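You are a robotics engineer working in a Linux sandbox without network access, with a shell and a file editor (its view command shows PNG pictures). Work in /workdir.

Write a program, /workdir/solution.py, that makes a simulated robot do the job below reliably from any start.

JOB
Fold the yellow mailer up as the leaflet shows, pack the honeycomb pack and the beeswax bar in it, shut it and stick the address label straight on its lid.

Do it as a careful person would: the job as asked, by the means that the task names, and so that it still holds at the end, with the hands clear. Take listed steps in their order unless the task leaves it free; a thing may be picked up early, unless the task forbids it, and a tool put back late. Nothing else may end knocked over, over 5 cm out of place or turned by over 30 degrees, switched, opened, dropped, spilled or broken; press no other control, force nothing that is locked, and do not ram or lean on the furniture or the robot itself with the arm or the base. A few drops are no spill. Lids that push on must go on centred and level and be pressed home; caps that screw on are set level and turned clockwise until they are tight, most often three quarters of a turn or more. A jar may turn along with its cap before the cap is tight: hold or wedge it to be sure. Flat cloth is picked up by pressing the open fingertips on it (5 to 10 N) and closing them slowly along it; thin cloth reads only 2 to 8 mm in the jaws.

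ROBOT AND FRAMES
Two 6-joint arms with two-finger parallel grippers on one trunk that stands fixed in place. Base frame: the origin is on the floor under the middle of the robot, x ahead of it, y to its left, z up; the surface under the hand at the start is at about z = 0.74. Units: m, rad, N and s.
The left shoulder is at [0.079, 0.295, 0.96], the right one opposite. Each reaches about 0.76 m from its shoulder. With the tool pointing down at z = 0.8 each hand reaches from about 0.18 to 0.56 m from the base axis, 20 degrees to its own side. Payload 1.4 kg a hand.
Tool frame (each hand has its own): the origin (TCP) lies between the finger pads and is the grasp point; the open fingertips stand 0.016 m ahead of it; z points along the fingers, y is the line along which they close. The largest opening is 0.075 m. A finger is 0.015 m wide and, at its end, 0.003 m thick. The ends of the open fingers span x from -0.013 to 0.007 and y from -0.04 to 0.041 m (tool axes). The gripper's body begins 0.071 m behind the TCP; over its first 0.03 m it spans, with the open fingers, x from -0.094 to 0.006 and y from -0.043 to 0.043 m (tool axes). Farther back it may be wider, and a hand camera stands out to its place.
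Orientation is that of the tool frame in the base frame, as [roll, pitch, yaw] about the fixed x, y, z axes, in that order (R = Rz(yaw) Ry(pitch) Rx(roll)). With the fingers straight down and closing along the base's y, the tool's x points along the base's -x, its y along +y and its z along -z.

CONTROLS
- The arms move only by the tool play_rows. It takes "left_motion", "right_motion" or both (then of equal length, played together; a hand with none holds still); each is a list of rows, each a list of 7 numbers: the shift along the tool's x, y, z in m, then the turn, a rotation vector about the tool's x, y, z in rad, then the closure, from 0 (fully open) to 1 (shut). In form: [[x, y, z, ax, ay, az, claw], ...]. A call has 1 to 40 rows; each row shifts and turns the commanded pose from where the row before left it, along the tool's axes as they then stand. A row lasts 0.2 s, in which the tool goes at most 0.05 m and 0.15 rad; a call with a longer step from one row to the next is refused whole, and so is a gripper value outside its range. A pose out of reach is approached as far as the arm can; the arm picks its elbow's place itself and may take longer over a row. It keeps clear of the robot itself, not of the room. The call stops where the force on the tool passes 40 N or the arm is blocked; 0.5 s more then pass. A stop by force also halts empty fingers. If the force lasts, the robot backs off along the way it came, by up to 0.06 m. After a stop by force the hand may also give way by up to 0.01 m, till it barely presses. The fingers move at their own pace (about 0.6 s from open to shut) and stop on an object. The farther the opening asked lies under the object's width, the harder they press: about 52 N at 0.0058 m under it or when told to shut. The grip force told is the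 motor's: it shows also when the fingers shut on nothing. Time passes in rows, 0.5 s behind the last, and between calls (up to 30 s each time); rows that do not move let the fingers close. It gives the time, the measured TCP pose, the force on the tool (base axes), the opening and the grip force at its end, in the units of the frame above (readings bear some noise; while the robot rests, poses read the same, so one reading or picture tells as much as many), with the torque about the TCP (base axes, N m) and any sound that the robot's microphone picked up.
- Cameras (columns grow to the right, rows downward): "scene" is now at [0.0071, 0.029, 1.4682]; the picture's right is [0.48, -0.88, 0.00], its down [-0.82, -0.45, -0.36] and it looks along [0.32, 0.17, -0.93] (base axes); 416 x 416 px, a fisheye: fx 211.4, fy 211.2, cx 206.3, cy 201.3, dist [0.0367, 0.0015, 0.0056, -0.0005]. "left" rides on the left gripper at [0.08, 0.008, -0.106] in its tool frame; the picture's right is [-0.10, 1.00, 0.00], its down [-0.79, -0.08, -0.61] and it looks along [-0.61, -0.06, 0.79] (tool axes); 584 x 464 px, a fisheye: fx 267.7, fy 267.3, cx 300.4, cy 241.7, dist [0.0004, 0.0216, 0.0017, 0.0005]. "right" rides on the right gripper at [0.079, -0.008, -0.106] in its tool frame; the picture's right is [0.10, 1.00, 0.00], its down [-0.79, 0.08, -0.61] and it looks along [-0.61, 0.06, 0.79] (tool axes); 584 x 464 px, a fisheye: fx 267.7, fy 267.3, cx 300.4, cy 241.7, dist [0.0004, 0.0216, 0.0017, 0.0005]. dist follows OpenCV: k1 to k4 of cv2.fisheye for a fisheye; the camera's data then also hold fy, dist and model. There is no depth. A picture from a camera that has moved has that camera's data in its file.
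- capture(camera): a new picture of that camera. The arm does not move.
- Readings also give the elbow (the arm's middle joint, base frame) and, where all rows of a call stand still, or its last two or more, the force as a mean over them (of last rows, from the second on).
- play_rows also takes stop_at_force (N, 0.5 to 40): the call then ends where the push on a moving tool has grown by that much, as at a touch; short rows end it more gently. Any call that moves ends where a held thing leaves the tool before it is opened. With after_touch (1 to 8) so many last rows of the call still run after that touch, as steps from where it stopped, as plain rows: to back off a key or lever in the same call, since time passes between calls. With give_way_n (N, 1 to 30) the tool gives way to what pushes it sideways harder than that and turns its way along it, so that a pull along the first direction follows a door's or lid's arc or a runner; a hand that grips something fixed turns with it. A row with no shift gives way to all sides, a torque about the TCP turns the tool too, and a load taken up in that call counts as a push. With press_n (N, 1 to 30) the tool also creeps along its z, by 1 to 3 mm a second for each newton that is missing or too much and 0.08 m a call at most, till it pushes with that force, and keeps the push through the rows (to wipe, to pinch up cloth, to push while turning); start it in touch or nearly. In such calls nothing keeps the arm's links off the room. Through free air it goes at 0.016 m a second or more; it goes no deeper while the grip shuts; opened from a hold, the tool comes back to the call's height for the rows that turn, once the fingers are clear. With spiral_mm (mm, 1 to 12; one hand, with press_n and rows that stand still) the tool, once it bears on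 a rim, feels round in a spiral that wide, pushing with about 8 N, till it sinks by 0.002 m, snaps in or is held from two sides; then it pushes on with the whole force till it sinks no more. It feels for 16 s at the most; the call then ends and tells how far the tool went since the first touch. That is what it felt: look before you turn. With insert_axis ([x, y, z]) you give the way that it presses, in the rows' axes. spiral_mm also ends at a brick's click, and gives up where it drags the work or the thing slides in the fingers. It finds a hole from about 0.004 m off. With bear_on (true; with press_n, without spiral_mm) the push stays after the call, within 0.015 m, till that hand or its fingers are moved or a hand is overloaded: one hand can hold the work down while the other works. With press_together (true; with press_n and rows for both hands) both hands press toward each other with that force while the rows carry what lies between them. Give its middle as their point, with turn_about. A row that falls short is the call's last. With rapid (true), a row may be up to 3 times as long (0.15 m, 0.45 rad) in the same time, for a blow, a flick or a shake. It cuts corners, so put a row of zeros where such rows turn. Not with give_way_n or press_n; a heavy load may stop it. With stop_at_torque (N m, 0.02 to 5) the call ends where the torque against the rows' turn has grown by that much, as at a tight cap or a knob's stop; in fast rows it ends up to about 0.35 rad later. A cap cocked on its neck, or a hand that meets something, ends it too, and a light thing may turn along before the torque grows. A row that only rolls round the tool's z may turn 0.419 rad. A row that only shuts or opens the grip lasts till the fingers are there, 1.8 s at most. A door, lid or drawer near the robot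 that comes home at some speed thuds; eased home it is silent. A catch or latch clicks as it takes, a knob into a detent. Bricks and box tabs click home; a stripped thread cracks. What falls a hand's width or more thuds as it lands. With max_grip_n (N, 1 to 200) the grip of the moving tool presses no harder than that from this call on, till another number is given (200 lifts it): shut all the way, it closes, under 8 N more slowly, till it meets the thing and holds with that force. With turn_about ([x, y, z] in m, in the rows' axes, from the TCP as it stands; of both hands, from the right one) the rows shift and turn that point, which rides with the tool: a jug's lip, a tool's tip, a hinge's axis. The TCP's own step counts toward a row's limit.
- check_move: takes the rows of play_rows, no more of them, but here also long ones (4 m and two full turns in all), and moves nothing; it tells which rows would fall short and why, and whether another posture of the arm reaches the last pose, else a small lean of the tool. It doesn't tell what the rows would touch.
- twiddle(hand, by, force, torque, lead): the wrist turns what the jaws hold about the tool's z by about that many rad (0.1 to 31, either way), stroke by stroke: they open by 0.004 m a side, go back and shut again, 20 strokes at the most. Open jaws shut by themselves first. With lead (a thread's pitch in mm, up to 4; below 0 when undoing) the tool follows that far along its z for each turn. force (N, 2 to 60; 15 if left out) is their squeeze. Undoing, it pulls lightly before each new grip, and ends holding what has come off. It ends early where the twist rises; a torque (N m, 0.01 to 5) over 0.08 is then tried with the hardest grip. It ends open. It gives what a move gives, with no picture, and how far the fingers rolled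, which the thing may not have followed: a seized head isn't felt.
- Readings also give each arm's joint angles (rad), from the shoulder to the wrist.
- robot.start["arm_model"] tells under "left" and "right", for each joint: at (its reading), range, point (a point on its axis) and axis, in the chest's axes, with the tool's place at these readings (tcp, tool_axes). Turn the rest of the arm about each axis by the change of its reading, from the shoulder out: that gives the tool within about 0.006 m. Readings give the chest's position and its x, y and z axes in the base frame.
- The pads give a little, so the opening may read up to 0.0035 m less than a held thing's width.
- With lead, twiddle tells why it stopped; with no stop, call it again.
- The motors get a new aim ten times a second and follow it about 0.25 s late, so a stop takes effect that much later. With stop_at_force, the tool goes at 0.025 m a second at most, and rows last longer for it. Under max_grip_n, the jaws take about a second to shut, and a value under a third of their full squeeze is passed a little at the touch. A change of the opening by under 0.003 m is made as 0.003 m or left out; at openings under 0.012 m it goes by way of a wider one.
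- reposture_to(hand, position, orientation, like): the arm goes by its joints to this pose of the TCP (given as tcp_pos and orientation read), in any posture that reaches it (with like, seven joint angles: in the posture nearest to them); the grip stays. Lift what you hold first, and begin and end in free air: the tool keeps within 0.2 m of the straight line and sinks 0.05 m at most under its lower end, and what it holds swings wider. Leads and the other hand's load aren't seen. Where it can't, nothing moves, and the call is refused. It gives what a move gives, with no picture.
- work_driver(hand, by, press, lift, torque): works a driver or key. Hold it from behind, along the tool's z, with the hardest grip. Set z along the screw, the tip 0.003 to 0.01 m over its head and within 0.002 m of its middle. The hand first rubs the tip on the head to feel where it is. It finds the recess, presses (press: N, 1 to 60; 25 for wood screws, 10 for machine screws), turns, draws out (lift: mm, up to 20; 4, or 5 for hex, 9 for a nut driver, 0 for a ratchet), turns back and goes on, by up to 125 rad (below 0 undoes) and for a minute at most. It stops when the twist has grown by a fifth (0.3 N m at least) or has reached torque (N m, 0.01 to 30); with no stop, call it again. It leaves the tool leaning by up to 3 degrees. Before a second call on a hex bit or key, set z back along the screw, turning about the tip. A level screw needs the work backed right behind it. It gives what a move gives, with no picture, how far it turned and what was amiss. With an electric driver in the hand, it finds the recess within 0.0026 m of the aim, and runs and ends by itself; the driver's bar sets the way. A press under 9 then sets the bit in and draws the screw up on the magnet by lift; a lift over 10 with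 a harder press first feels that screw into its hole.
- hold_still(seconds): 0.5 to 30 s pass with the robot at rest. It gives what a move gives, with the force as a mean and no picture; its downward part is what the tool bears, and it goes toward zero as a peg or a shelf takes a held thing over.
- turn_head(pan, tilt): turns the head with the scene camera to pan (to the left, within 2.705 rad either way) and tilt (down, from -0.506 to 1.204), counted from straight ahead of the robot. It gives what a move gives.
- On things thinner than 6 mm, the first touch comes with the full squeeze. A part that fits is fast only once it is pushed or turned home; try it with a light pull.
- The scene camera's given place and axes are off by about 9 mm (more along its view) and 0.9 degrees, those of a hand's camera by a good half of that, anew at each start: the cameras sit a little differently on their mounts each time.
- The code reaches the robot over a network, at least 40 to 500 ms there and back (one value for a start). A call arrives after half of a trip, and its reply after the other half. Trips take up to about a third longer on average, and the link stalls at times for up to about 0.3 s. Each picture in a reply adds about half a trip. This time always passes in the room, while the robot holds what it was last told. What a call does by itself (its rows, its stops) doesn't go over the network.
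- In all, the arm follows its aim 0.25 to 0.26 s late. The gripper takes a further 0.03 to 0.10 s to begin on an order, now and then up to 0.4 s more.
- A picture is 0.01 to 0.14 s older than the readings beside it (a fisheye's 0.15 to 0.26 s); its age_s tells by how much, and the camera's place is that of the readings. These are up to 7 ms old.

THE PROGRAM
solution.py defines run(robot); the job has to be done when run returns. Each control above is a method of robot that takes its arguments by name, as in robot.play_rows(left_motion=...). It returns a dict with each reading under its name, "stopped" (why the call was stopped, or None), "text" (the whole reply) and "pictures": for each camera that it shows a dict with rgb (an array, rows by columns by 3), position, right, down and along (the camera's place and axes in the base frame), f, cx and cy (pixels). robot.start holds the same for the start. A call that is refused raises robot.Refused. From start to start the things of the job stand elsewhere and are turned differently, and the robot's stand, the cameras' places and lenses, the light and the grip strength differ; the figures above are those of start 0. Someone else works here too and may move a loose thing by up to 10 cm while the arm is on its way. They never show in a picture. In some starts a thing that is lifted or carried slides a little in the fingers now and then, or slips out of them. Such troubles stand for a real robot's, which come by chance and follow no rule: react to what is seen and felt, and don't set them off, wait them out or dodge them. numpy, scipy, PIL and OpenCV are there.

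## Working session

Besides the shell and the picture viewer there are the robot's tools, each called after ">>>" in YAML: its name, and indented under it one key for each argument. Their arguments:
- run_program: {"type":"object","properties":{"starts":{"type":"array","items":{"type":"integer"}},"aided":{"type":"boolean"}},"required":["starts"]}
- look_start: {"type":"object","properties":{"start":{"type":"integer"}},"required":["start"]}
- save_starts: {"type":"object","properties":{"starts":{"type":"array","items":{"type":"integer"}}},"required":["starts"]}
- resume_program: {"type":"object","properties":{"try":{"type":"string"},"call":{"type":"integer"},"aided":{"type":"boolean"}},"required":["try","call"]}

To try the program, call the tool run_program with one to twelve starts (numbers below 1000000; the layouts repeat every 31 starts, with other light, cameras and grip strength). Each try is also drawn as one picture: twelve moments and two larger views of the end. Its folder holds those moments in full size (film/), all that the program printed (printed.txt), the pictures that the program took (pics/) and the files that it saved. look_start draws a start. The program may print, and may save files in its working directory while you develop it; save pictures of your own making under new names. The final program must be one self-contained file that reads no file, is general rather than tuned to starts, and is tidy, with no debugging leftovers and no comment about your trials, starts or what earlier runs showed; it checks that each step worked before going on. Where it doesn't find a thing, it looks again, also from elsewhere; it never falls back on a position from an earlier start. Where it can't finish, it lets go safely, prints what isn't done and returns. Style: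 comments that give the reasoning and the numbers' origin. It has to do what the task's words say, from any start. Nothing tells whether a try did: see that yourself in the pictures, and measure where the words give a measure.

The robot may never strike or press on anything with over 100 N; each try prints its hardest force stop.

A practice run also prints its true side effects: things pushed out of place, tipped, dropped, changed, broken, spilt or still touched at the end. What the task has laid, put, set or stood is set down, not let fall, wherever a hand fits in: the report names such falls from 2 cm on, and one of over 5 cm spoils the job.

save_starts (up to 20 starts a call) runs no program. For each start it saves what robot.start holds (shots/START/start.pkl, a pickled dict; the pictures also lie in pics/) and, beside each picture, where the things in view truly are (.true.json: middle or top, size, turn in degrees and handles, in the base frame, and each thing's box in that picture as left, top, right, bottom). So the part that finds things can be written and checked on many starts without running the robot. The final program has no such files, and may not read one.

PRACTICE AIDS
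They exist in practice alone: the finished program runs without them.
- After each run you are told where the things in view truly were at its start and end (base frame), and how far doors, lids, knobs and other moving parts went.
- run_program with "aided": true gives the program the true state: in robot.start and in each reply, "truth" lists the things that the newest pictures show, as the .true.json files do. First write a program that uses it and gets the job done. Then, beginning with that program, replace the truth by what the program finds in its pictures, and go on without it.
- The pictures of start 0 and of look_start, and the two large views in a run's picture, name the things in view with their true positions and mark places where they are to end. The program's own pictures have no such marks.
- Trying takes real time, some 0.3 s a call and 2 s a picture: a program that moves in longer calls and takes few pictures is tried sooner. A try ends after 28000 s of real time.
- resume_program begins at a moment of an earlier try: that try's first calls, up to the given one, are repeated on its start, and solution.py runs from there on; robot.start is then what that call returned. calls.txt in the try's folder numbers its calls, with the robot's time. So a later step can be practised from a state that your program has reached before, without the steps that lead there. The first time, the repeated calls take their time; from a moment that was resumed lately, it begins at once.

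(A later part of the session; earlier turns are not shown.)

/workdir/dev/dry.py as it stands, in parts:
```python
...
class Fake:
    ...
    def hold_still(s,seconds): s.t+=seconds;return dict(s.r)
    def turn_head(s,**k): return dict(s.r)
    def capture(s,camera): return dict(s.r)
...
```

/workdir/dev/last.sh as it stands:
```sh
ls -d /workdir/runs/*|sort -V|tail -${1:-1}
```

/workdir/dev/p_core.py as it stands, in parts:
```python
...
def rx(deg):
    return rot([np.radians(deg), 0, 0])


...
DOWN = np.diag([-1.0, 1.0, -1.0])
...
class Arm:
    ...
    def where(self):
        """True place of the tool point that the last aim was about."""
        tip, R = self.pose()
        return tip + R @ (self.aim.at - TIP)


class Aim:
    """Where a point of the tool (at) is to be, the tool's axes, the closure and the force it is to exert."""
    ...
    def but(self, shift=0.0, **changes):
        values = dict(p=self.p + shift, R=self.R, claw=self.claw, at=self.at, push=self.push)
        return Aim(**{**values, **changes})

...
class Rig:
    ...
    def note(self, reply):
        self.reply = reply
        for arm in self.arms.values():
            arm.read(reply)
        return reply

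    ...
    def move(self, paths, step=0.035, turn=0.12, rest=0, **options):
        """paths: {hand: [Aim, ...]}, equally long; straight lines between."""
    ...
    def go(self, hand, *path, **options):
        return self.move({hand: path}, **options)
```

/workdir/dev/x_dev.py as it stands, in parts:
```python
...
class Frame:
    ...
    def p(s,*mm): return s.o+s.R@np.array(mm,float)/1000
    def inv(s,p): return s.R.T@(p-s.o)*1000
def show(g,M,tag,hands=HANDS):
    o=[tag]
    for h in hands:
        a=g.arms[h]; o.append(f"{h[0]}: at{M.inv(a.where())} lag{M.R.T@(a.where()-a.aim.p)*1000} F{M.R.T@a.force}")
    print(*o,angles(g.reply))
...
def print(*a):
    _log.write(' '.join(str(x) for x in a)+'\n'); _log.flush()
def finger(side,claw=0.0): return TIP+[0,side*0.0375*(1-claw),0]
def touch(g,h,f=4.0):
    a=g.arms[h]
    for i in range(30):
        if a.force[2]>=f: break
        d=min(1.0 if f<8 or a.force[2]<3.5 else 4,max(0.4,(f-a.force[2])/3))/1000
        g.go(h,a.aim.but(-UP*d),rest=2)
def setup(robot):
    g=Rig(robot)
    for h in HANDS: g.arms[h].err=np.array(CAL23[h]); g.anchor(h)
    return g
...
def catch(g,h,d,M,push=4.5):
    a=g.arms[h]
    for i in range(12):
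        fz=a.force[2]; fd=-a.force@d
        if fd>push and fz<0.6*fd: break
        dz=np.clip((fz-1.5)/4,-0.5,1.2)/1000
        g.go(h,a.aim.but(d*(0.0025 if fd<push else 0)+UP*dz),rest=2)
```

```bash
cd /workdir; cat $(dev/last.sh)/log.txt | sed 's/M=.*t0//' | head -50
```

```text
["right hand out of reach, approached as far as the arm can: row 1 (row 1: the arm would meet the robot's body; short by 0.017 m and 0.0 rad)"]
hold r: at[ 85.3 -75.3  21.6] lag[ 0.3 -0.3 46.6] F[-0.  -0.5  0.2] 
touch l: at[-153.   -84.2   -0.2] lag[-1.  -0.2  1.2] F[-0.7 -1.1  5. ] 
r 29.270118967879597
push l: at[-96.5 -74.6   3.3] lag[27.5  8.6  2.6] F[-0.3  0.7  0.5] 
a15 l: at[-94.1 -72.    9.2] lag[28.8 12.   0.6] F[ 0.8  0.4 -1.8] 
free l: at[-159.1  -85.1   12.3] lag[ 0.6 -1.1 -0.2] F[1.  0.4 0.3] 
touch l: at[-152.6  -83.1    1. ] lag[-0.6  0.9  0.2] F[-0.1 -0.3  5.4] 
r 30.32271366666525
push l: at[-101.7  -75.3    9.3] lag[23.3  8.2  7.2] F[-0.2  0.1 -0.7] 
a15 l: at[-101.1  -75.5   14.3] lag[22.8  8.5  5.4] F[-0.  -1.2 -0.5] 
free l: at[-158.9  -84.2   12.8] lag[ 0.8 -0.2  0.4] F[ 1.3  1.7 -1.5] 
touch l: at[-151.2  -83.7   -0.2] lag[0.8 0.3 1.8] F[-1.7 -2.3  5.4] 
r 28.658716563173556
push l: at[-94.7 -69.8   0.8] lag[28.7 11.1  0.6] F[0.6 0.7 0.8] 
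a15 l: at[-91.7 -71.    6.1] lag[30.7 13.  -2.3] F[-0.9  0.5 -2.2] 
free l: at[-159.4  -84.9   12.4] lag[ 0.3 -0.9 -0.1] F[ 2.2  2.4 -1.7] 
111.498952627182
```

```bash
cd /workdir; ls; ls dev; cat dev/p_core.py
```

```text
__pycache__
blank.png
dev
m_scene.png
pics
runs
shots
solution.py
start0
tab.py
v.png
v2.png
base0.py
cal0.py
cal1.py
dry.py
e.py
fit0.py
kfit.py
kfit2.py
last.sh
mk.sh
p_core.py
util.py
x_dev.py
import time

import cv2
import numpy as np
from scipy.ndimage import map_coordinates
from scipy.optimize import least_squares
from scipy.spatial.transform import Rotation

HANDS = ("left", "right")
TABLE = 0.74
UP = np.array([0.0, 0.0, 1.0])


def unit(v):
    v = np.asarray(v, float)
    return v / np.linalg.norm(v)


def rot(v):
    """Rotation matrix of a rotation vector (Rodrigues)."""
    return cv2.Rodrigues(np.asarray(v, float))[0]


def rotvec(R):
    return Rotation.from_matrix(R).as_rotvec()


def rx(deg):
    return rot([np.radians(deg), 0, 0])


def ry(deg):
    return rot([0, np.radians(deg), 0])


def rz(deg):
    return rot([0, 0, np.radians(deg)])


def cross(a, b):
    return np.array([a[1] * b[2] - a[2] * b[1], a[2] * b[0] - a[0] * b[2], a[0] * b[1] - a[1] * b[0]])


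DOWN = np.diag([-1.0, 1.0, -1.0])
TIP = np.array([0.0, 0.0, 0.016])
JOINTS = [0, 1, 3, 4, 5, 6]
STIFFNESS = np.array([250, 300, 250, 12, 12, 9.0])


class Arm:
    """One arm's kinematics, as read and as it truly stands."""

    def __init__(self, name, start):
        m = start["arm_model"][name]
        self.name = name
        chest = np.array(start["chest position"])
        self.at = np.array(m["at"])[JOINTS]
        self.range = np.array(m["range"])[JOINTS]
        self.point = np.array(m["point"])[JOINTS] + chest
        self.axis = np.array([unit(m["axis"][j]) for j in JOINTS])
        self.tcp = np.array(m["tcp"]) + chest
        self.tool = Rotation.from_matrix(np.array(m["tool_axes"]).T).as_matrix()
        # errors: 6 joint offsets, foot turn and shift, camera mount turn and shift
        self.err = np.zeros(18)
        self.aim = None
        self.miss = 0.0
        self.read(start)
        self.sync()

    def read(self, reply):
        n = self.name
        self.q = np.array(reply[n + "_joint angles"])[JOINTS]
        self.p = np.array(reply[n + "_tcp_pos"])
        self.R = Rotation.from_euler("xyz", reply[n + "_orientation"]).as_matrix()
        self.force = np.array(reply.get(n + "_mean force", reply[n + "_wrist_force"]))
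        self.width = reply[n + "_grip_width"]

    def sync(self):
        self.cmd = (self.p, self.R)
        self.aim = Aim(*self.pose(), self.aim.claw if self.aim else 0.0)
        self.q_goal = self.q

    def chain(self, q):
        R, t = np.eye(3), np.zeros(3)
        axes, points = [], []
        for j in range(6):
            a, p = R @ self.axis[j], R @ self.point[j] + t
            axes.append(a)
            points.append(p)
            Q = rot(a * (q[j] - self.at[j]))
            R, t = Q @ R, Q @ (t - p) + p
        return R @ self.tcp + t, R @ self.tool, np.array(axes), np.array(points)

    def true_chain(self, q, err=None):
        err = self.err if err is None else err
        p, R, axes, points = self.chain(q + err[:6])
        F, foot = rot(err[6:9]), self.point[0]
        return F @ (p - foot) + foot + err[9:12], F @ R, axes @ F.T, (points - foot) @ F.T + foot + err[9:12]

    def exact_q(self):
        """Joint angles refined by the pose reading, which has more digits."""
        p, R, axes, points = self.chain(self.q)
        J = np.vstack([np.cross(axes, p - points).T, axes.T * 0.1])
        e = np.r_[self.p - p, rotvec(self.R @ R.T) * 0.1]
        return self.q + np.linalg.solve(J.T @ J + 1e-4 * np.eye(6), J.T @ e)

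    def pose(self):
        """True place of the shut fingertips and the tool's axes."""
        p, R = self.true_chain(self.exact_q())[:2]
        return p + R @ TIP, R

    def solve(self, tip, R, q):
        """Joint angles for a true pose, and how far they miss it."""
        p = tip - R @ TIP
        for _ in range(40):
            pq, Rq, axes, points = self.true_chain(q)
            e = np.r_[p - pq, rotvec(R @ Rq.T) * 0.2]
            miss = np.linalg.norm(e)
            if miss < 2e-5:
                break
            J = np.vstack([np.cross(axes, pq - points).T, axes.T * 0.2])
            step = np.linalg.solve(J.T @ J + 1e-5 * np.eye(6), J.T @ e)
            step *= min(1.0, 0.4 / np.abs(step).max())
            new = np.clip(q + step, self.range[:, 0] + 0.01, self.range[:, 1] - 0.01)
            if np.abs(new - q).max() < 1e-5:
                break
            q = new
        return q, miss

    def row(self, aim):
        """The row that takes the commanded pose to an aim."""
        self.q_goal, miss = self.solve(aim.tip(), aim.R, self.q_goal)
        self.miss = max(self.miss, miss)
        axes, points = self.true_chain(self.q_goal)[2:]
        p, R = self.chain(self.q_goal + np.cross(axes, aim.p - points) @ aim.push / STIFFNESS)[:2]
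        p0, R0 = self.cmd
        self.cmd, self.aim = (p, R), aim
        return [float(v) for v in np.r_[R0.T @ (p - p0), rotvec(R0.T @ R), aim.claw]]

    def where(self):
        """True place of the tool point that the last aim was about."""
        tip, R = self.pose()
        return tip + R @ (self.aim.at - TIP)


class Aim:
    """Where a point of the tool (at) is to be, the tool's axes, the closure and the force it is to exert."""

    def __init__(self, p, R, claw, at=TIP, push=(0, 0, 0)):
        self.p, self.R, self.claw = np.asarray(p, float), R, float(claw)
        self.at, self.push = np.asarray(at, float), np.asarray(push, float)

    def tip(self):
        return self.p + self.R @ (TIP - self.at)

    def but(self, shift=0.0, **changes):
        values = dict(p=self.p + shift, R=self.R, claw=self.claw, at=self.at, push=self.push)
        return Aim(**{**values, **changes})

    def toward(self, other, t):
        p = self.p + self.R @ (other.at - self.at)
        R = self.R @ rot(rotvec(self.R.T @ other.R) * t)
        return Aim(p + (other.p - p) * t, R, other.claw, other.at, self.push + (other.push - self.push) * t)


class Rig:
    def __init__(self, robot):
        self.robot = robot
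        self.reply = robot.start
        self.arms = {h: Arm(h, robot.start) for h in HANDS}

    def note(self, reply):
        self.reply = reply
        for arm in self.arms.values():
            arm.read(reply)
        return reply

    def anchor(self, hand):
        """Rows are relative; an absolute order to stay put tells what the commanded pose is."""
        arm = self.arms[hand]
        p, R = arm.p, arm.R
        self.note(self.robot.reposture_to(hand=hand, position=p.tolist(), orientation=Rotation.from_matrix(R).as_euler("xyz").tolist(),
                                          like=list(self.reply[hand + "_joint angles"])))
        arm.sync()
        arm.cmd = (p, R)

    def move(self, paths, step=0.035, turn=0.12, rest=0, **options):
        """paths: {hand: [Aim, ...]}, equally long; straight lines between."""
        arms = [self.arms[h] for h in paths]
        rows = {h: [] for h in paths}
        for goals in zip(*paths.values()):
            starts = [a.aim for a in arms]
            n = 1
            for s, g in zip(starts, goals):
                n = max(n, np.linalg.norm(g.tip() - s.tip()) / step, np.linalg.norm(rotvec(s.R.T @ g.R)) / turn,
                        np.linalg.norm(g.push - s.push) / 3)
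            n = int(np.ceil(n - 1e-6))
            for a, s, g in zip(arms, starts, goals):
                rows[a.name] += [a.row(s.toward(g, (i + 1) / n)) for i in range(n)]
        for a in arms:
            if a.miss > 0.002:
                print("out of reach", a.name, np.round(a.aim.p * 1000), round(a.miss, 4), np.degrees(a.q_goal))
            a.miss = 0.0
            rows[a.name] += [[0.0] * 6 + [a.aim.claw]] * rest
        for i in range(0, len(rows[arms[0].name]), 40):
            reply = self.note(self.robot.play_rows(**{h + "_motion": r[i:i + 40] for h, r in rows.items()}, **options))
            if "out of reach" in reply["text"]:
                print([l for l in reply["text"].split("\n") if "out of reach" in l])
            if reply["stopped"]:
                print("stopped:", reply["stopped"])
                for a in arms:
                    a.sync()
                return False
        return True

    def go(self, hand, *path, **options):
        return self.move({hand: path}, **options)
```

```bash
cd /workdir; cat dev/x_dev.py; cat dev/e.py; cat dev/mk.sh; cat dev/dry.py; cat dev/last.sh
```

```text
import pickle, os
np.set_printoptions(precision=1, suppress=True, linewidth=170)
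SHORT={'front wall':'F','back wall':'B','lid':'lid','tuck flap':'tuck','left front ear':'LFe','right front ear':'RFe','left back ear':'LBe','right back ear':'RBe','left outer wall':'Lo','right outer wall':'Ro','left wall top':'Lt','right wall top':'Rt','left inner wall':'Li','right inner wall':'Ri','left lid wing':'Lw','right lid wing':'Rw'}
def angles(reply):
    o=[]
    for t in sorted(reply.get('truth',[]),key=lambda t:t['name']):
        if 'now' in t and abs(t['now'])>=0.5: o.append(f"{SHORT.get(t['name'][14:],t['name'])}={t['now']:.0f}")
        if t['name']=='yellow mailer': o.append(f"M={t['centre']} {t['yaw']} t{t['tilt']}")
    return ' '.join(o)
class Frame:
    def __init__(s,x,y,yaw): s.o=np.array([x,y,TABLE]); s.R=rz(yaw)
    def p(s,*mm): return s.o+s.R@np.array(mm,float)/1000
    def inv(s,p): return s.R.T@(p-s.o)*1000
def show(g,M,tag,hands=HANDS):
    o=[tag]
    for h in hands:
        a=g.arms[h]; o.append(f"{h[0]}: at{M.inv(a.where())} lag{M.R.T@(a.where()-a.aim.p)*1000} F{M.R.T@a.force}")
    print(*o,angles(g.reply))
CAL23= {'left': [-0.00859, -0.00335, 0.0029, -0.00616, -0.035, -0.03432, 0.01141, -0.00484, 0.00382, -0.00326, -0.00169, -0.0, -0.01266, -0.0008, 0.00595, 0.0024, -0.00246, 0.00248], 'right': [0.00056, 0.00233, 0.00771, 0.01328, -0.00236, -0.02443, -0.01015, -0.00852, 0.00025, 0.00671, 0.00073, 0.00116, -0.00323, -0.00493, -0.00214, 0.00082, -0.00023, -0.00127]}

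_log=open('log.txt','w')
def print(*a):
    _log.write(' '.join(str(x) for x in a)+'\n'); _log.flush()
def finger(side,claw=0.0): return TIP+[0,side*0.0375*(1-claw),0]
def touch(g,h,f=4.0):
    a=g.arms[h]
    for i in range(30):
        if a.force[2]>=f: break
        d=min(1.0 if f<8 or a.force[2]<3.5 else 4,max(0.4,(f-a.force[2])/3))/1000
        g.go(h,a.aim.but(-UP*d),rest=2)
def setup(robot):
    g=Rig(robot)
    for h in HANDS: g.arms[h].err=np.array(CAL23[h]); g.anchor(h)
    return g
REC=[]
_note=Rig.note
def note(s,reply):
    _note(s,reply)
    REC.append({h:(a.cmd,a.exact_q(),a.force.copy(),np.array(reply[h+'_torque'])) for h,a in s.arms.items()})
    if len(REC)%5==0: pickle.dump(REC,open('rec.pkl','wb'))
    return reply
Rig.note=note
def catch(g,h,d,M,push=4.5):
    a=g.arms[h]
    for i in range(12):
        fz=a.force[2]; fd=-a.force@d
        if fd>push and fz<0.6*fd: break
        dz=np.clip((fz-1.5)/4,-0.5,1.2)/1000
        g.go(h,a.aim.but(d*(0.0025 if fd<push else 0)+UP*dz),rest=2)
def run(robot):
    t0=time.time()
    g=setup(robot)
    M=Frame(0.359,-0.012,-89.3)
    robot.turn_head(pan=0,tilt=1.2)
    RR=rz(10)@ry(-15)@rx(15)@DOWN
    Y=-84; at=finger(1)
    g.move({'left':[Aim(M.p(-153,Y,40),DOWN,0,at)],'right':[Aim(M.p(85,-75,40),RR,1)]})
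    robot.capture(camera='scene')
    g.go('right',Aim(M.p(85,-75,5),RR,1),rest=2); touch(g,'right',22); show(g,M,'hold',['right'])
    L=g.arms['left']
    def arc(a,r,off=0,N=0):
        a=np.radians(a); return Aim(M.p(-94.7-r*np.cos(a)-off*np.sin(a),Y,1.0+r*np.sin(a)-off*np.cos(a)),R,0,at,M.R@[N*np.cos(a),0,-N*np.sin(a)])
    for roll,N in ((10,7),(25,7),(3,7)):
        R=rx(-roll)@DOWN
        g.go('left',Aim(M.p(-152,Y,20),R,0,at),Aim(M.p(-152,Y,1.5),R,0,at),rest=2)
        touch(g,'left',4.0); show(g,M,'touch',['left'])
        catch(g,'left',M.R[:,0],M,4.0)
        e=M.inv(L.where()); r=-94.7-e[0]; print('r',r)
        g.go('left',L.aim.but(p=L.where(),push=M.R[:,0]*N),rest=2); show(g,M,'push',['left'])
        for a in (15,30,45,60):
            g.go('left',*[arc(b,r,0,N) for b in(a-10,a-5,a)],step=0.01); show(g,M,f'a{a}',['left'])
            if a<=30: robot.capture(camera='left')
            ok=[t['now'] for t in g.reply['truth'] if 'left front ear' in t['name']][0]>a-10
            if not ok: break
        g.go('left',arc(a,60),arc(10,66),step=0.01,rest=2); show(g,M,'free',['left'])
        if ok: break
    if ok:
      for top in (90,120,150):
        g.go('left',arc(8,66),arc(10,42),*[arc(a,42,1.5) for a in range(20,top+1,10)],step=0.01,rest=2); show(g,M,f'top{top}',['left'])
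        if top>100: robot.capture(camera='left')
        g.go('left',*[arc(a,44,1.5) for a in range(top-10,20,-10)],arc(25,66),step=0.02); show(g,M,f'free',['left'])
      g.note(robot.hold_still(seconds=15)); show(g,M,f'later',['left'])
    print(time.time()-t0)
#!/bin/bash
cd /workdir/dev; cat "$@" > ../solution.py; python3 -m py_compile ../solution.py
"""kinematic stand-in for the robot: checks reach and row limits, counts time"""
import sys,os,pickle,importlib.util,numpy as np
from scipy.spatial.transform import Rotation as Rot
os.makedirs('/tmp/dry',exist_ok=True);os.chdir('/tmp/dry')
def loadsol(path='/workdir/solution.py'):
    sp=importlib.util.spec_from_file_location('sol',path);m=importlib.util.module_from_spec(sp);sp.loader.exec_module(m);return m
class Fake:
    class Refused(Exception): pass
    def __init__(s,S,start):
        s.S=S;s.start=start;s.r=dict(start);s.r['truth']=[dict(name='yellow mailer left front ear',now=99)];s.t=0;s.n=0
        s.a={h:S.Arm(h,start) for h in('left','right')}
    def play_rows(s,left_motion=None,right_motion=None,**k):
        s.n+=1
        for h,rows in(('left',left_motion),('right',right_motion)):
            if not rows: continue
            assert len(rows)<=40
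            a=s.a[h];p,R=a.cmd
            for r in rows:
                r=np.array(r);assert np.linalg.norm(r[:3])<=0.05 and np.linalg.norm(r[3:6])<=0.15,r
                p=p+R@r[:3];R=R@s.S.rot(r[3:6]);a.q,_=a.solve(p+R@s.S.TIP,R,a.q)
            a.cmd=(p,R);w=0.075*(1-rows[-1][6])
            low=min((p+R@[x,y*w/2,0.016])[2] for x in(-.005,.005) for y in(-1,1))
            q=list(a.q);q.insert(2,0)
            s.r.update({h+'_tcp_pos':list(p),h+'_orientation':list(Rot.from_matrix(R).as_euler('xyz')),h+'_joint angles':q,h+'_grip_width':w,h+'_wrist_force':[0,0,max(0,(0.742-low)*3000)]})
        s.t+=0.2*len(left_motion or right_motion)+0.8
        s.r.update(stopped=None,text='',time=s.t);return dict(s.r)
    def reposture_to(s,**k): return dict(s.r)
    def hold_still(s,seconds): s.t+=seconds;return dict(s.r)
    def turn_head(s,**k): return dict(s.r)
    def capture(s,camera): return dict(s.r)
if __name__=='__main__':
    S=loadsol();f=Fake(S,pickle.load(open(f'/workdir/shots/{sys.argv[1]}/start.pkl','rb')))
    S.run(f);print('time',f.t,'calls',f.n)
    os.system('grep "out of reach" log.txt | head -8')
ls -d /workdir/runs/*|sort -V|tail -${1:-1}
```

View /workdir/start0/pics/000_scene.png

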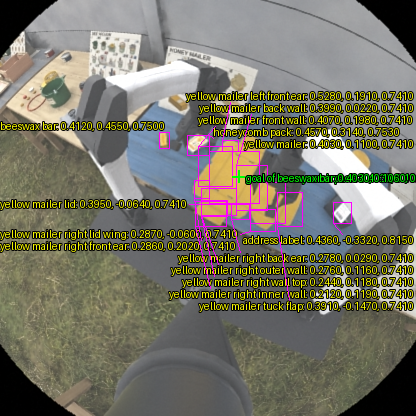

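View /workdir/blank.png

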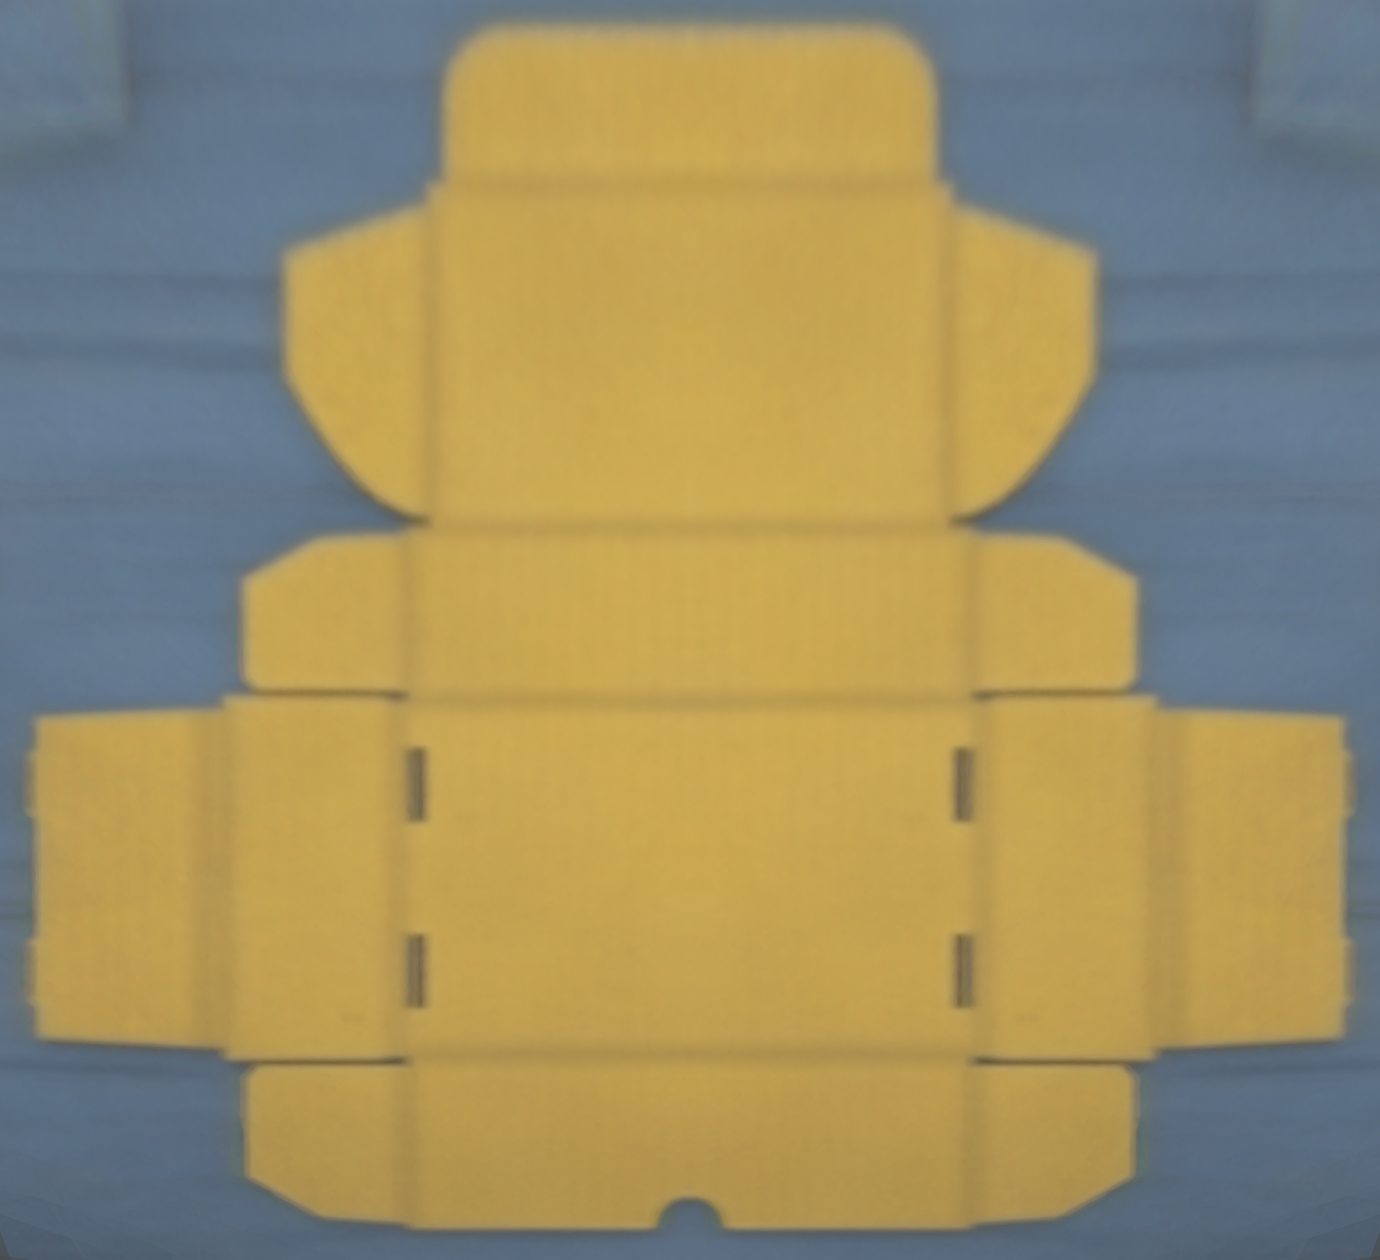

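```bash
cd /workdir; ls runs; ls runs/$(ls runs|tail -1); cat dev/util.py; cat dev/fit0.py
```

```text
002_start1
004_start5
005_start5
006_start23
007_start23
008_start23
009_start23
010_start23
011_start23
012_start23
013_start23
014_start23
015_start23
calls.txt
film
film.png
log.txt
pics
printed.txt
rec.pkl
solution.py
import json,pickle,numpy as np,cv2
from PIL import Image
def load(path):
    j=json.load(open(path.replace('.png','.json')))
    p={k:(np.array(v) if isinstance(v,list) else v) for k,v in j.items()}
    p['rgb']=np.array(Image.open(path).convert('RGB'))
    return p
def project(p,P):
    P=np.asarray(P,float)
    d=P-p['position']
    x=d@p['right'];y=d@p['down'];z=d@p['along']
    r=np.hypot(x,y);th=np.arctan2(r,z);k=p['dist'];t2=th*th
    td=th*(1+t2*(k[0]+t2*(k[1]+t2*(k[2]+t2*k[3]))))
    s=td/np.maximum(r,1e-9)
    return np.stack([p['cx']+p['f']*x*s,p['cy']+p['fy']*y*s],-1)
def ray(p,uv):
    uv=np.asarray(uv,float)
    x=(uv[...,0]-p['cx'])/p['f'];y=(uv[...,1]-p['cy'])/p['fy']
    td=np.hypot(x,y);th=td.copy();k=p['dist']
    for _ in range(10):
        t2=th*th
        th=td/(1+t2*(k[0]+t2*(k[1]+t2*(k[2]+t2*k[3]))))
    s=np.sin(th)/np.maximum(td,1e-9)
    return (x*s)[...,None]*p['right']+(y*s)[...,None]*p['down']+np.cos(th)[...,None]*p['along']
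def hit(p,uv,z):
    r=ray(p,uv);t=(z-p['position'][2])/r[...,2]
    return p['position']+r*t[...,None]
def rect(p,o,ex,ey,w,h,res):
    u,v=np.meshgrid((np.arange(w)-w/2)*res,(np.arange(h)-h/2)*res)
    P=np.array(o)+u[...,None]*np.array(ex)+v[...,None]*np.array(ey)
    m=project(p,P).astype(np.float32)
    return cv2.remap(p['rgb'],m[...,0],m[...,1],cv2.INTER_CUBIC)
def truth(s):
    T={}
    for c in ['scene','left','right']:
        for t in json.load(open(f'/workdir/shots/{s}/pics/000_{c}.true.json'))['things']: T[t['name']]=t
    return T
def start(s): return pickle.load(open(f'/workdir/shots/{s}/start.pkl','rb'))
def sheet(ims,cols,path,scale=1):
    ims=[np.array(Image.open(m).convert('RGB')) if isinstance(m,str) else m for m in ims]
    if scale!=1: ims=[cv2.resize(m,None,fx=scale,fy=scale,interpolation=cv2.INTER_AREA if scale<1 else cv2.INTER_CUBIC) for m in ims]
    h=max(m.shape[0] for m in ims);w=max(m.shape[1] for m in ims)
    W=np.zeros((h*((len(ims)+cols-1)//cols),w*cols,3),np.uint8)
    for i,m in enumerate(ims): W[i//cols*h:i//cols*h+m.shape[0],i%cols*w:i%cols*w+m.shape[1]]=m
    Image.fromarray(W).save(path)
from util import *
from scipy.spatial.transform import Rotation as Rot
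from scipy.optimize import least_squares
from scipy.ndimage import map_coordinates
HALF=[(11,-116.5),(94.7,-116.5),(95,-114),(125,-114),(147,-102),(147,-62),None,(152,-58),(156,-58),(163,-55.5),(219,-55.5),(219,55.5),(163,55.5),(156,58),(152,58),None,(147,62),(147,102),(125,114),(100,114),None,(95,122),(112,135),(129,172),(129,215),(87,228),None,(82,235),(82,268),(78,279),(67,283),(0,283)]
def samples(half,step=4):
    P=[];N=[]
    for a,b in zip(half[:-1],half[1:]):
        if a is None or b is None: continue
        a=np.array(a,float);b=np.array(b,float);L=np.linalg.norm(b-a)
        n=int(L/step)
        for t in (np.arange(n)+.5)/max(n,1):
            d=(b-a)/L
            P.append(a+(b-a)*t);N.append([d[1],-d[0]])
    P=np.array(P);N=np.array(N)
    return np.r_[P,P*[-1,1]]/1000,np.r_[N,N*[-1,1]]
def yel(rgb):
    f=cv2.GaussianBlur(rgb.astype(np.float32),(0,0),0.7)
    return (f[...,0]+f[...,1])/2-f[...,2]
def moved(p,x):
    R=Rot.from_rotvec(x[:3]).as_matrix();q=dict(p)
    for k in('right','down','along'): q[k]=R@p[k]
    q['position']=p['position']+x[3:6]
    return q
def ortho(p):
    q=dict(p);U,_,V=np.linalg.svd(np.c_[p['right'],p['down'],p['along']]);R=U@V
    q['right'],q['down'],q['along']=R.T;return q
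def fit(p,o,ex,ey,half=HALF):
    p=ortho(p)
    P,N=samples(half);W=o+P[:,:1]*ex+P[:,1:]*ey;WN=N[:,:1]*ex+N[:,1:]*ey
    Y=yel(p['rgb']);x=np.zeros(6)
    for rad in(25,18,12,8,5,3,3):
        q=moved(p,x);uv=project(q,W)
        t=project(q,W+0.001*np.cross([0,0,1],WN))-uv;t/=np.linalg.norm(t,axis=1)[:,None]
        n=np.c_[t[:,1],-t[:,0]];sg=np.sign(np.sum(n*(project(q,W+0.001*WN)-uv),1));n*=sg[:,None]
        s=np.arange(-rad-2,rad+2.01,0.5)
        S=uv[:,None]+s[None,:,None]*n[:,None]
        v=map_coordinates(Y,[S[...,1],S[...,0]],order=1)
        g=v[:,:-8]-v[:,8:]; g2=v[:,2:-6]-v[:,6:-2]
        good=(v[:,8:]<-8)&(v[:,:-8]>50)
        sc=np.where(good,g2,0)
        k=np.argmax(sc,1);ok=(sc.max(1)>20)&(k>0)&(k<sc.shape[1]-1)
        i=np.arange(len(k));k=np.clip(k,1,sc.shape[1]-2)
        a,b,c=g2[i,k-1],g2[i,k],g2[i,k+1]
        off=s[4:-4][k]+0.5*np.clip(0.5*(a-c)/(a-2*b+c-1e-9),-1,1)
        E=uv+off[:,None]*n
        f=lambda x:np.r_[np.sum((project(moved(p,x),W[ok])-E[ok])*n[ok],1),x[:3]/0.1,x[3:]/0.02]
        r=least_squares(f,x,loss='cauchy',f_scale=max(rad/6,0.5));x=r.x
    return moved(p,x),x,ok.sum(),np.median(np.abs(r.fun))
if __name__=='__main__':
    st,log=pickle.load(open('/workdir/runs/006_start23/log.pkl','rb'))
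    a=np.radians(-89.3);ex=np.array([np.cos(a),np.sin(a),0]);ey=np.array([-ex[1],ex[0],0])
    o=np.array([0.359,-0.012,0.7428])
    ims=[]
    for l in log:
        q,x,n,m=fit(l[3],o,ex,ey)
        h=l[0];tcp=np.array(l[2][h+'_tcp_pos'])
        dt=Rot.from_rotvec(x[:3]).apply(tcp-l[3]['position'])+q['position']-tcp
        print(h,np.round(np.degrees(x[:3]),1),np.round(x[3:]*1000,1),'tcp',np.round(dt*1000,1),n,round(m,2),np.round(l[2][h+'_joint angles'],1),'cmd',np.round((tcp-l[1][0])*1000,1))
        if n>150 and m<0.6:
            im=rect(q,o+ey*0.083,ex,-ey,1380,1260,1/3000);ims+=[im,im[:,::-1]]
    M=np.median(ims,0).astype(np.uint8)
    Image.fromarray(M).save('/workdir/blank.png')
    M=M[:,660:].copy()
    for x in range(0,230,10):
        cv2.line(M,(30+x*3,0),(30+x*3,6),(0,0,0)); 
        if x%20==0: cv2.putText(M,str(x),(20+x*3,20),0,0.4,(255,255,255))
    for y in range(-120,300,10):
        for x in range(0,230,10): M[np.clip(630-(y-83)*3,0,1259),30+x*3]=(255,0,0) if (x%50 or y%50) else (0,0,0)
        if y%20==0: cv2.putText(M,str(y),(0,634-(y-83)*3),0,0.4,(0,0,0))
    Image.fromarray(M).save('/workdir/v.png')
HALF2=[(11,-116.5),(94.7,-116.5),None,(96,-114.8),(123,-113),(148.5,-100),(148.5,-66),None,(158,-56.5),(218,-53.5),(218,-44),None,(220.5,-40),(220.5,-22),None,(218,-18),(218,18),None,(220.5,22),(220.5,40),None,(218,44),(218,53.5),(158,56.5),None,(148.5,66),(148.5,100),(123,113.5),(104,114.5),None,(100,123.5),(110,131),(122,146),(135.5,168),(135.5,209),(90,224.5),None,(82.5,235),(82.5,262),(80,274),(74,281),(64,284),(0,284)]
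```

```bash
cd /workdir/dev; cat > e.py <<'EOF'
def run(robot):
    t0=time.time()
    g=setup(robot)
    M=Frame(0.359,-0.012,-89.3)
    robot.turn_head(pan=0,tilt=1.2)
    RR=rx(20)@DOWN
    Y=84; at=finger(1)
    g.move({'left':[Aim(M.p(-153,Y,40),DOWN,0,at)],'right':[Aim(M.p(80,85,40),RR,1)]})
    robot.capture(camera='scene')
    g.go('right',Aim(M.p(80,85,5),RR,1),rest=2); touch(g,'right',22); show(g,M,'hold',['right'])
    L=g.arms['left']
    def arc(a,r,off=0,N=0):
        a=np.radians(a); return Aim(M.p(-94.7-r*np.cos(a)-off*np.sin(a),Y,1.0+r*np.sin(a)-off*np.cos(a)),R,0,at,M.R@[N*np.cos(a),0,-N*np.sin(a)])
    for roll,N in ((10,7),(25,7),(3,7)):
        R=rx(-roll)@DOWN
        g.go('left',Aim(M.p(-152,Y,20),R,0,at),Aim(M.p(-152,Y,1.5),R,0,at),rest=2)
        touch(g,'left',4.0); show(g,M,'touch',['left'])
        catch(g,'left',M.R[:,0],M,4.0)
        e=M.inv(L.where()); r=-94.7-e[0]; print('r',r)
        g.go('left',L.aim.but(p=L.where(),push=M.R[:,0]*N),rest=2); show(g,M,'push',['left'])
        for a in (15,30,45,60):
            g.go('left',*[arc(b,r,0,N) for b in(a-10,a-5,a)],step=0.01); show(g,M,f'a{a}',['left'])
            if a<=30: robot.capture(camera='left')
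            ok=([t['now'] for t in g.reply['truth'] if 'left back ear' in t['name']]+[99])[0]>a-10
            if not ok: break
        g.go('left',arc(a,60),arc(10,66),step=0.01,rest=2); show(g,M,'free',['left'])
        if ok: break
    if ok:
      for top in (90,120,150):
        g.go('left',arc(8,66),arc(10,42),*[arc(a,42,1.5) for a in range(20,top+1,10)],step=0.01,rest=2); show(g,M,f'top{top}',['left'])
        if top>100: robot.capture(camera='left')
        g.go('left',*[arc(a,44,1.5) for a in range(top-10,20,-10)],arc(25,66),step=0.02); show(g,M,f'free',['left'])
      g.note(robot.hold_still(seconds=15)); show(g,M,f'later',['left'])
    print(time.time()-t0)
EOF
./mk.sh p_core.py x_dev.py e.py; python3 dry.py 23
```

```text
time 81.39999999999998 calls 35
```

>>> run_program:
  starts: [23]
  aided: true

```text
start 23: the program ran to its end; ended at 86 s after 45 calls; force stops 0; side effects: hp mailer back is still touched; picture: runs/016_start23/film.png
truly, at the start (base frame, m): yellow mailer middle [0.359, -0.012, 0.741], turned -89.0 degrees; honeycomb pack middle [0.346, 0.441, 0.753], turned -119.0 degrees; yellow mailer inside top [0.363, -0.011, 0.743], turned -89.0 degrees; beeswax bar middle [0.333, 0.31, 0.75], turned 158.0 degrees; address label middle [0.385, -0.329, 0.815], turned -125.0 degrees; yellow mailer right outer wall middle [0.36, -0.139, 0.741], turned to -0.0 degrees (shut 90.0, open 0.0); yellow mailer right front ear middle [0.274, -0.133, 0.741], turned to -0.0 degrees (shut 90.0, open 0.0); yellow mailer right wall top middle [0.361, -0.171, 0.741], turned to 0.0 degrees (shut 90.0, open 0.0); yellow mailer front wall middle [0.271, -0.012, 0.741], turned to 0.0 degrees (shut 90.0, open 0.0); yellow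 mailer right inner wall middle [0.361, -0.203, 0.741], turned to 0.0 degrees (shut 90.0, open 0.0); yellow mailer right back ear middle [0.447, -0.132, 0.741], turned to 0.0 degrees (shut 90.0, open 0.0); yellow mailer back wall middle [0.447, -0.011, 0.741], turned to -0.0 degrees (shut 90.0, open 0.0); yellow mailer left inner wall middle [0.357, 0.18, 0.741], turned to 0.0 degrees (shut 90.0, open 0.0); yellow mailer left front ear middle [0.271, 0.109, 0.741], turned to -0.0 degrees (shut 90.0, open 0.0); yellow mailer left outer wall middle [0.358, 0.116, 0.741], turned to -0.0 degrees (shut 90.0, open 0.0); yellow mailer right lid wing middle [0.536, -0.118, 0.741], turned to 0.0 degrees (shut 90.0, open 0.0)
truly, at the end (base frame, m): yellow mailer middle [0.359, -0.01, 0.742], turned -90.0 degrees; honeycomb pack middle [0.346, 0.441, 0.753], turned -119.0 degrees; yellow mailer inside top [0.363, -0.01, 0.743], turned -90.0 degrees; beeswax bar middle [0.333, 0.31, 0.75], turned 158.0 degrees; address label middle [0.385, -0.329, 0.815], turned -125.0 degrees; yellow mailer left back ear middle [0.445, 0.091, 0.767], turned to 78.4 degrees (shut 90.0, open 0.0); yellow mailer right back ear middle [0.447, -0.13, 0.742], turned to 0.2 degrees (shut 90.0, open 0.0); yellow mailer back wall middle [0.447, -0.009, 0.741], turned to -0.0 degrees (shut 90.0, open 0.0); yellow mailer right outer wall middle [0.36, -0.137, 0.742], turned to 0.0 degrees (shut 90.0, open 0.0); yellow mailer left outer wall middle [0.358, 0.118, 0.742], turned to -0.0 degrees (shut 90.0, open 0.0); yellow mailer right lid wing middle [0.536, -0.117, 0.742], turned to 0.2 degrees (shut 90.0, open 0.0); yellow mailer left wall top middle [0.358, 0.15, 0.742], turned to -0.0 degrees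 (shut 90.0, open 0.0); yellow mailer left lid wing middle [0.534, 0.1, 0.742], turned to 0.0 degrees (shut 90.0, open 0.0); yellow mailer right wall top middle [0.36, -0.17, 0.742], turned to -0.0 degrees (shut 90.0, open 0.0); yellow mailer left inner wall middle [0.358, 0.182, 0.742], turned to -0.0 degrees (shut 90.0, open 0.0); yellow mailer lid middle [0.534, -0.009, 0.741], turned to 0.1 degrees (shut 90.0, open 0.0)
truly, parts that move: yellow mailer right outer wall turns from 90 (shut) to 0 (open) degrees: -0 at the start, -0 to -0 on the way, 0 at the end; yellow mailer right front ear turns from 90 (shut) to 0 (open) degrees: -0 at the start, -0 to -0 on the way, -0 at the end; yellow mailer right wall top turns from 90 (shut) to 0 (open) degrees: 0 at the start, 0 to 0 on the way, -0 at the end; yellow mailer front wall turns from 90 (shut) to 0 (open) degrees: 0 at the start, 0 to 0 on the way, 0 at the end; yellow mailer right inner wall turns from 90 (shut) to 0 (open) degrees: 0 at the start, 0 to 0 on the way, -0 at the end; yellow mailer right back ear turns from 90 (shut) to 0 (open) degrees: 0 at the start, 0 to 0.2 on the way, 0.2 at the end; yellow mailer back wall turns from 90 (shut) to 0 (open) degrees: -0 at the start, -0 to -0 on the way, -0 at the end; yellow mailer left inner wall turns from 90 (shut) to 0 (open) degrees: 0 at the start, 0 to 0 on the way, -0 at the end
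```

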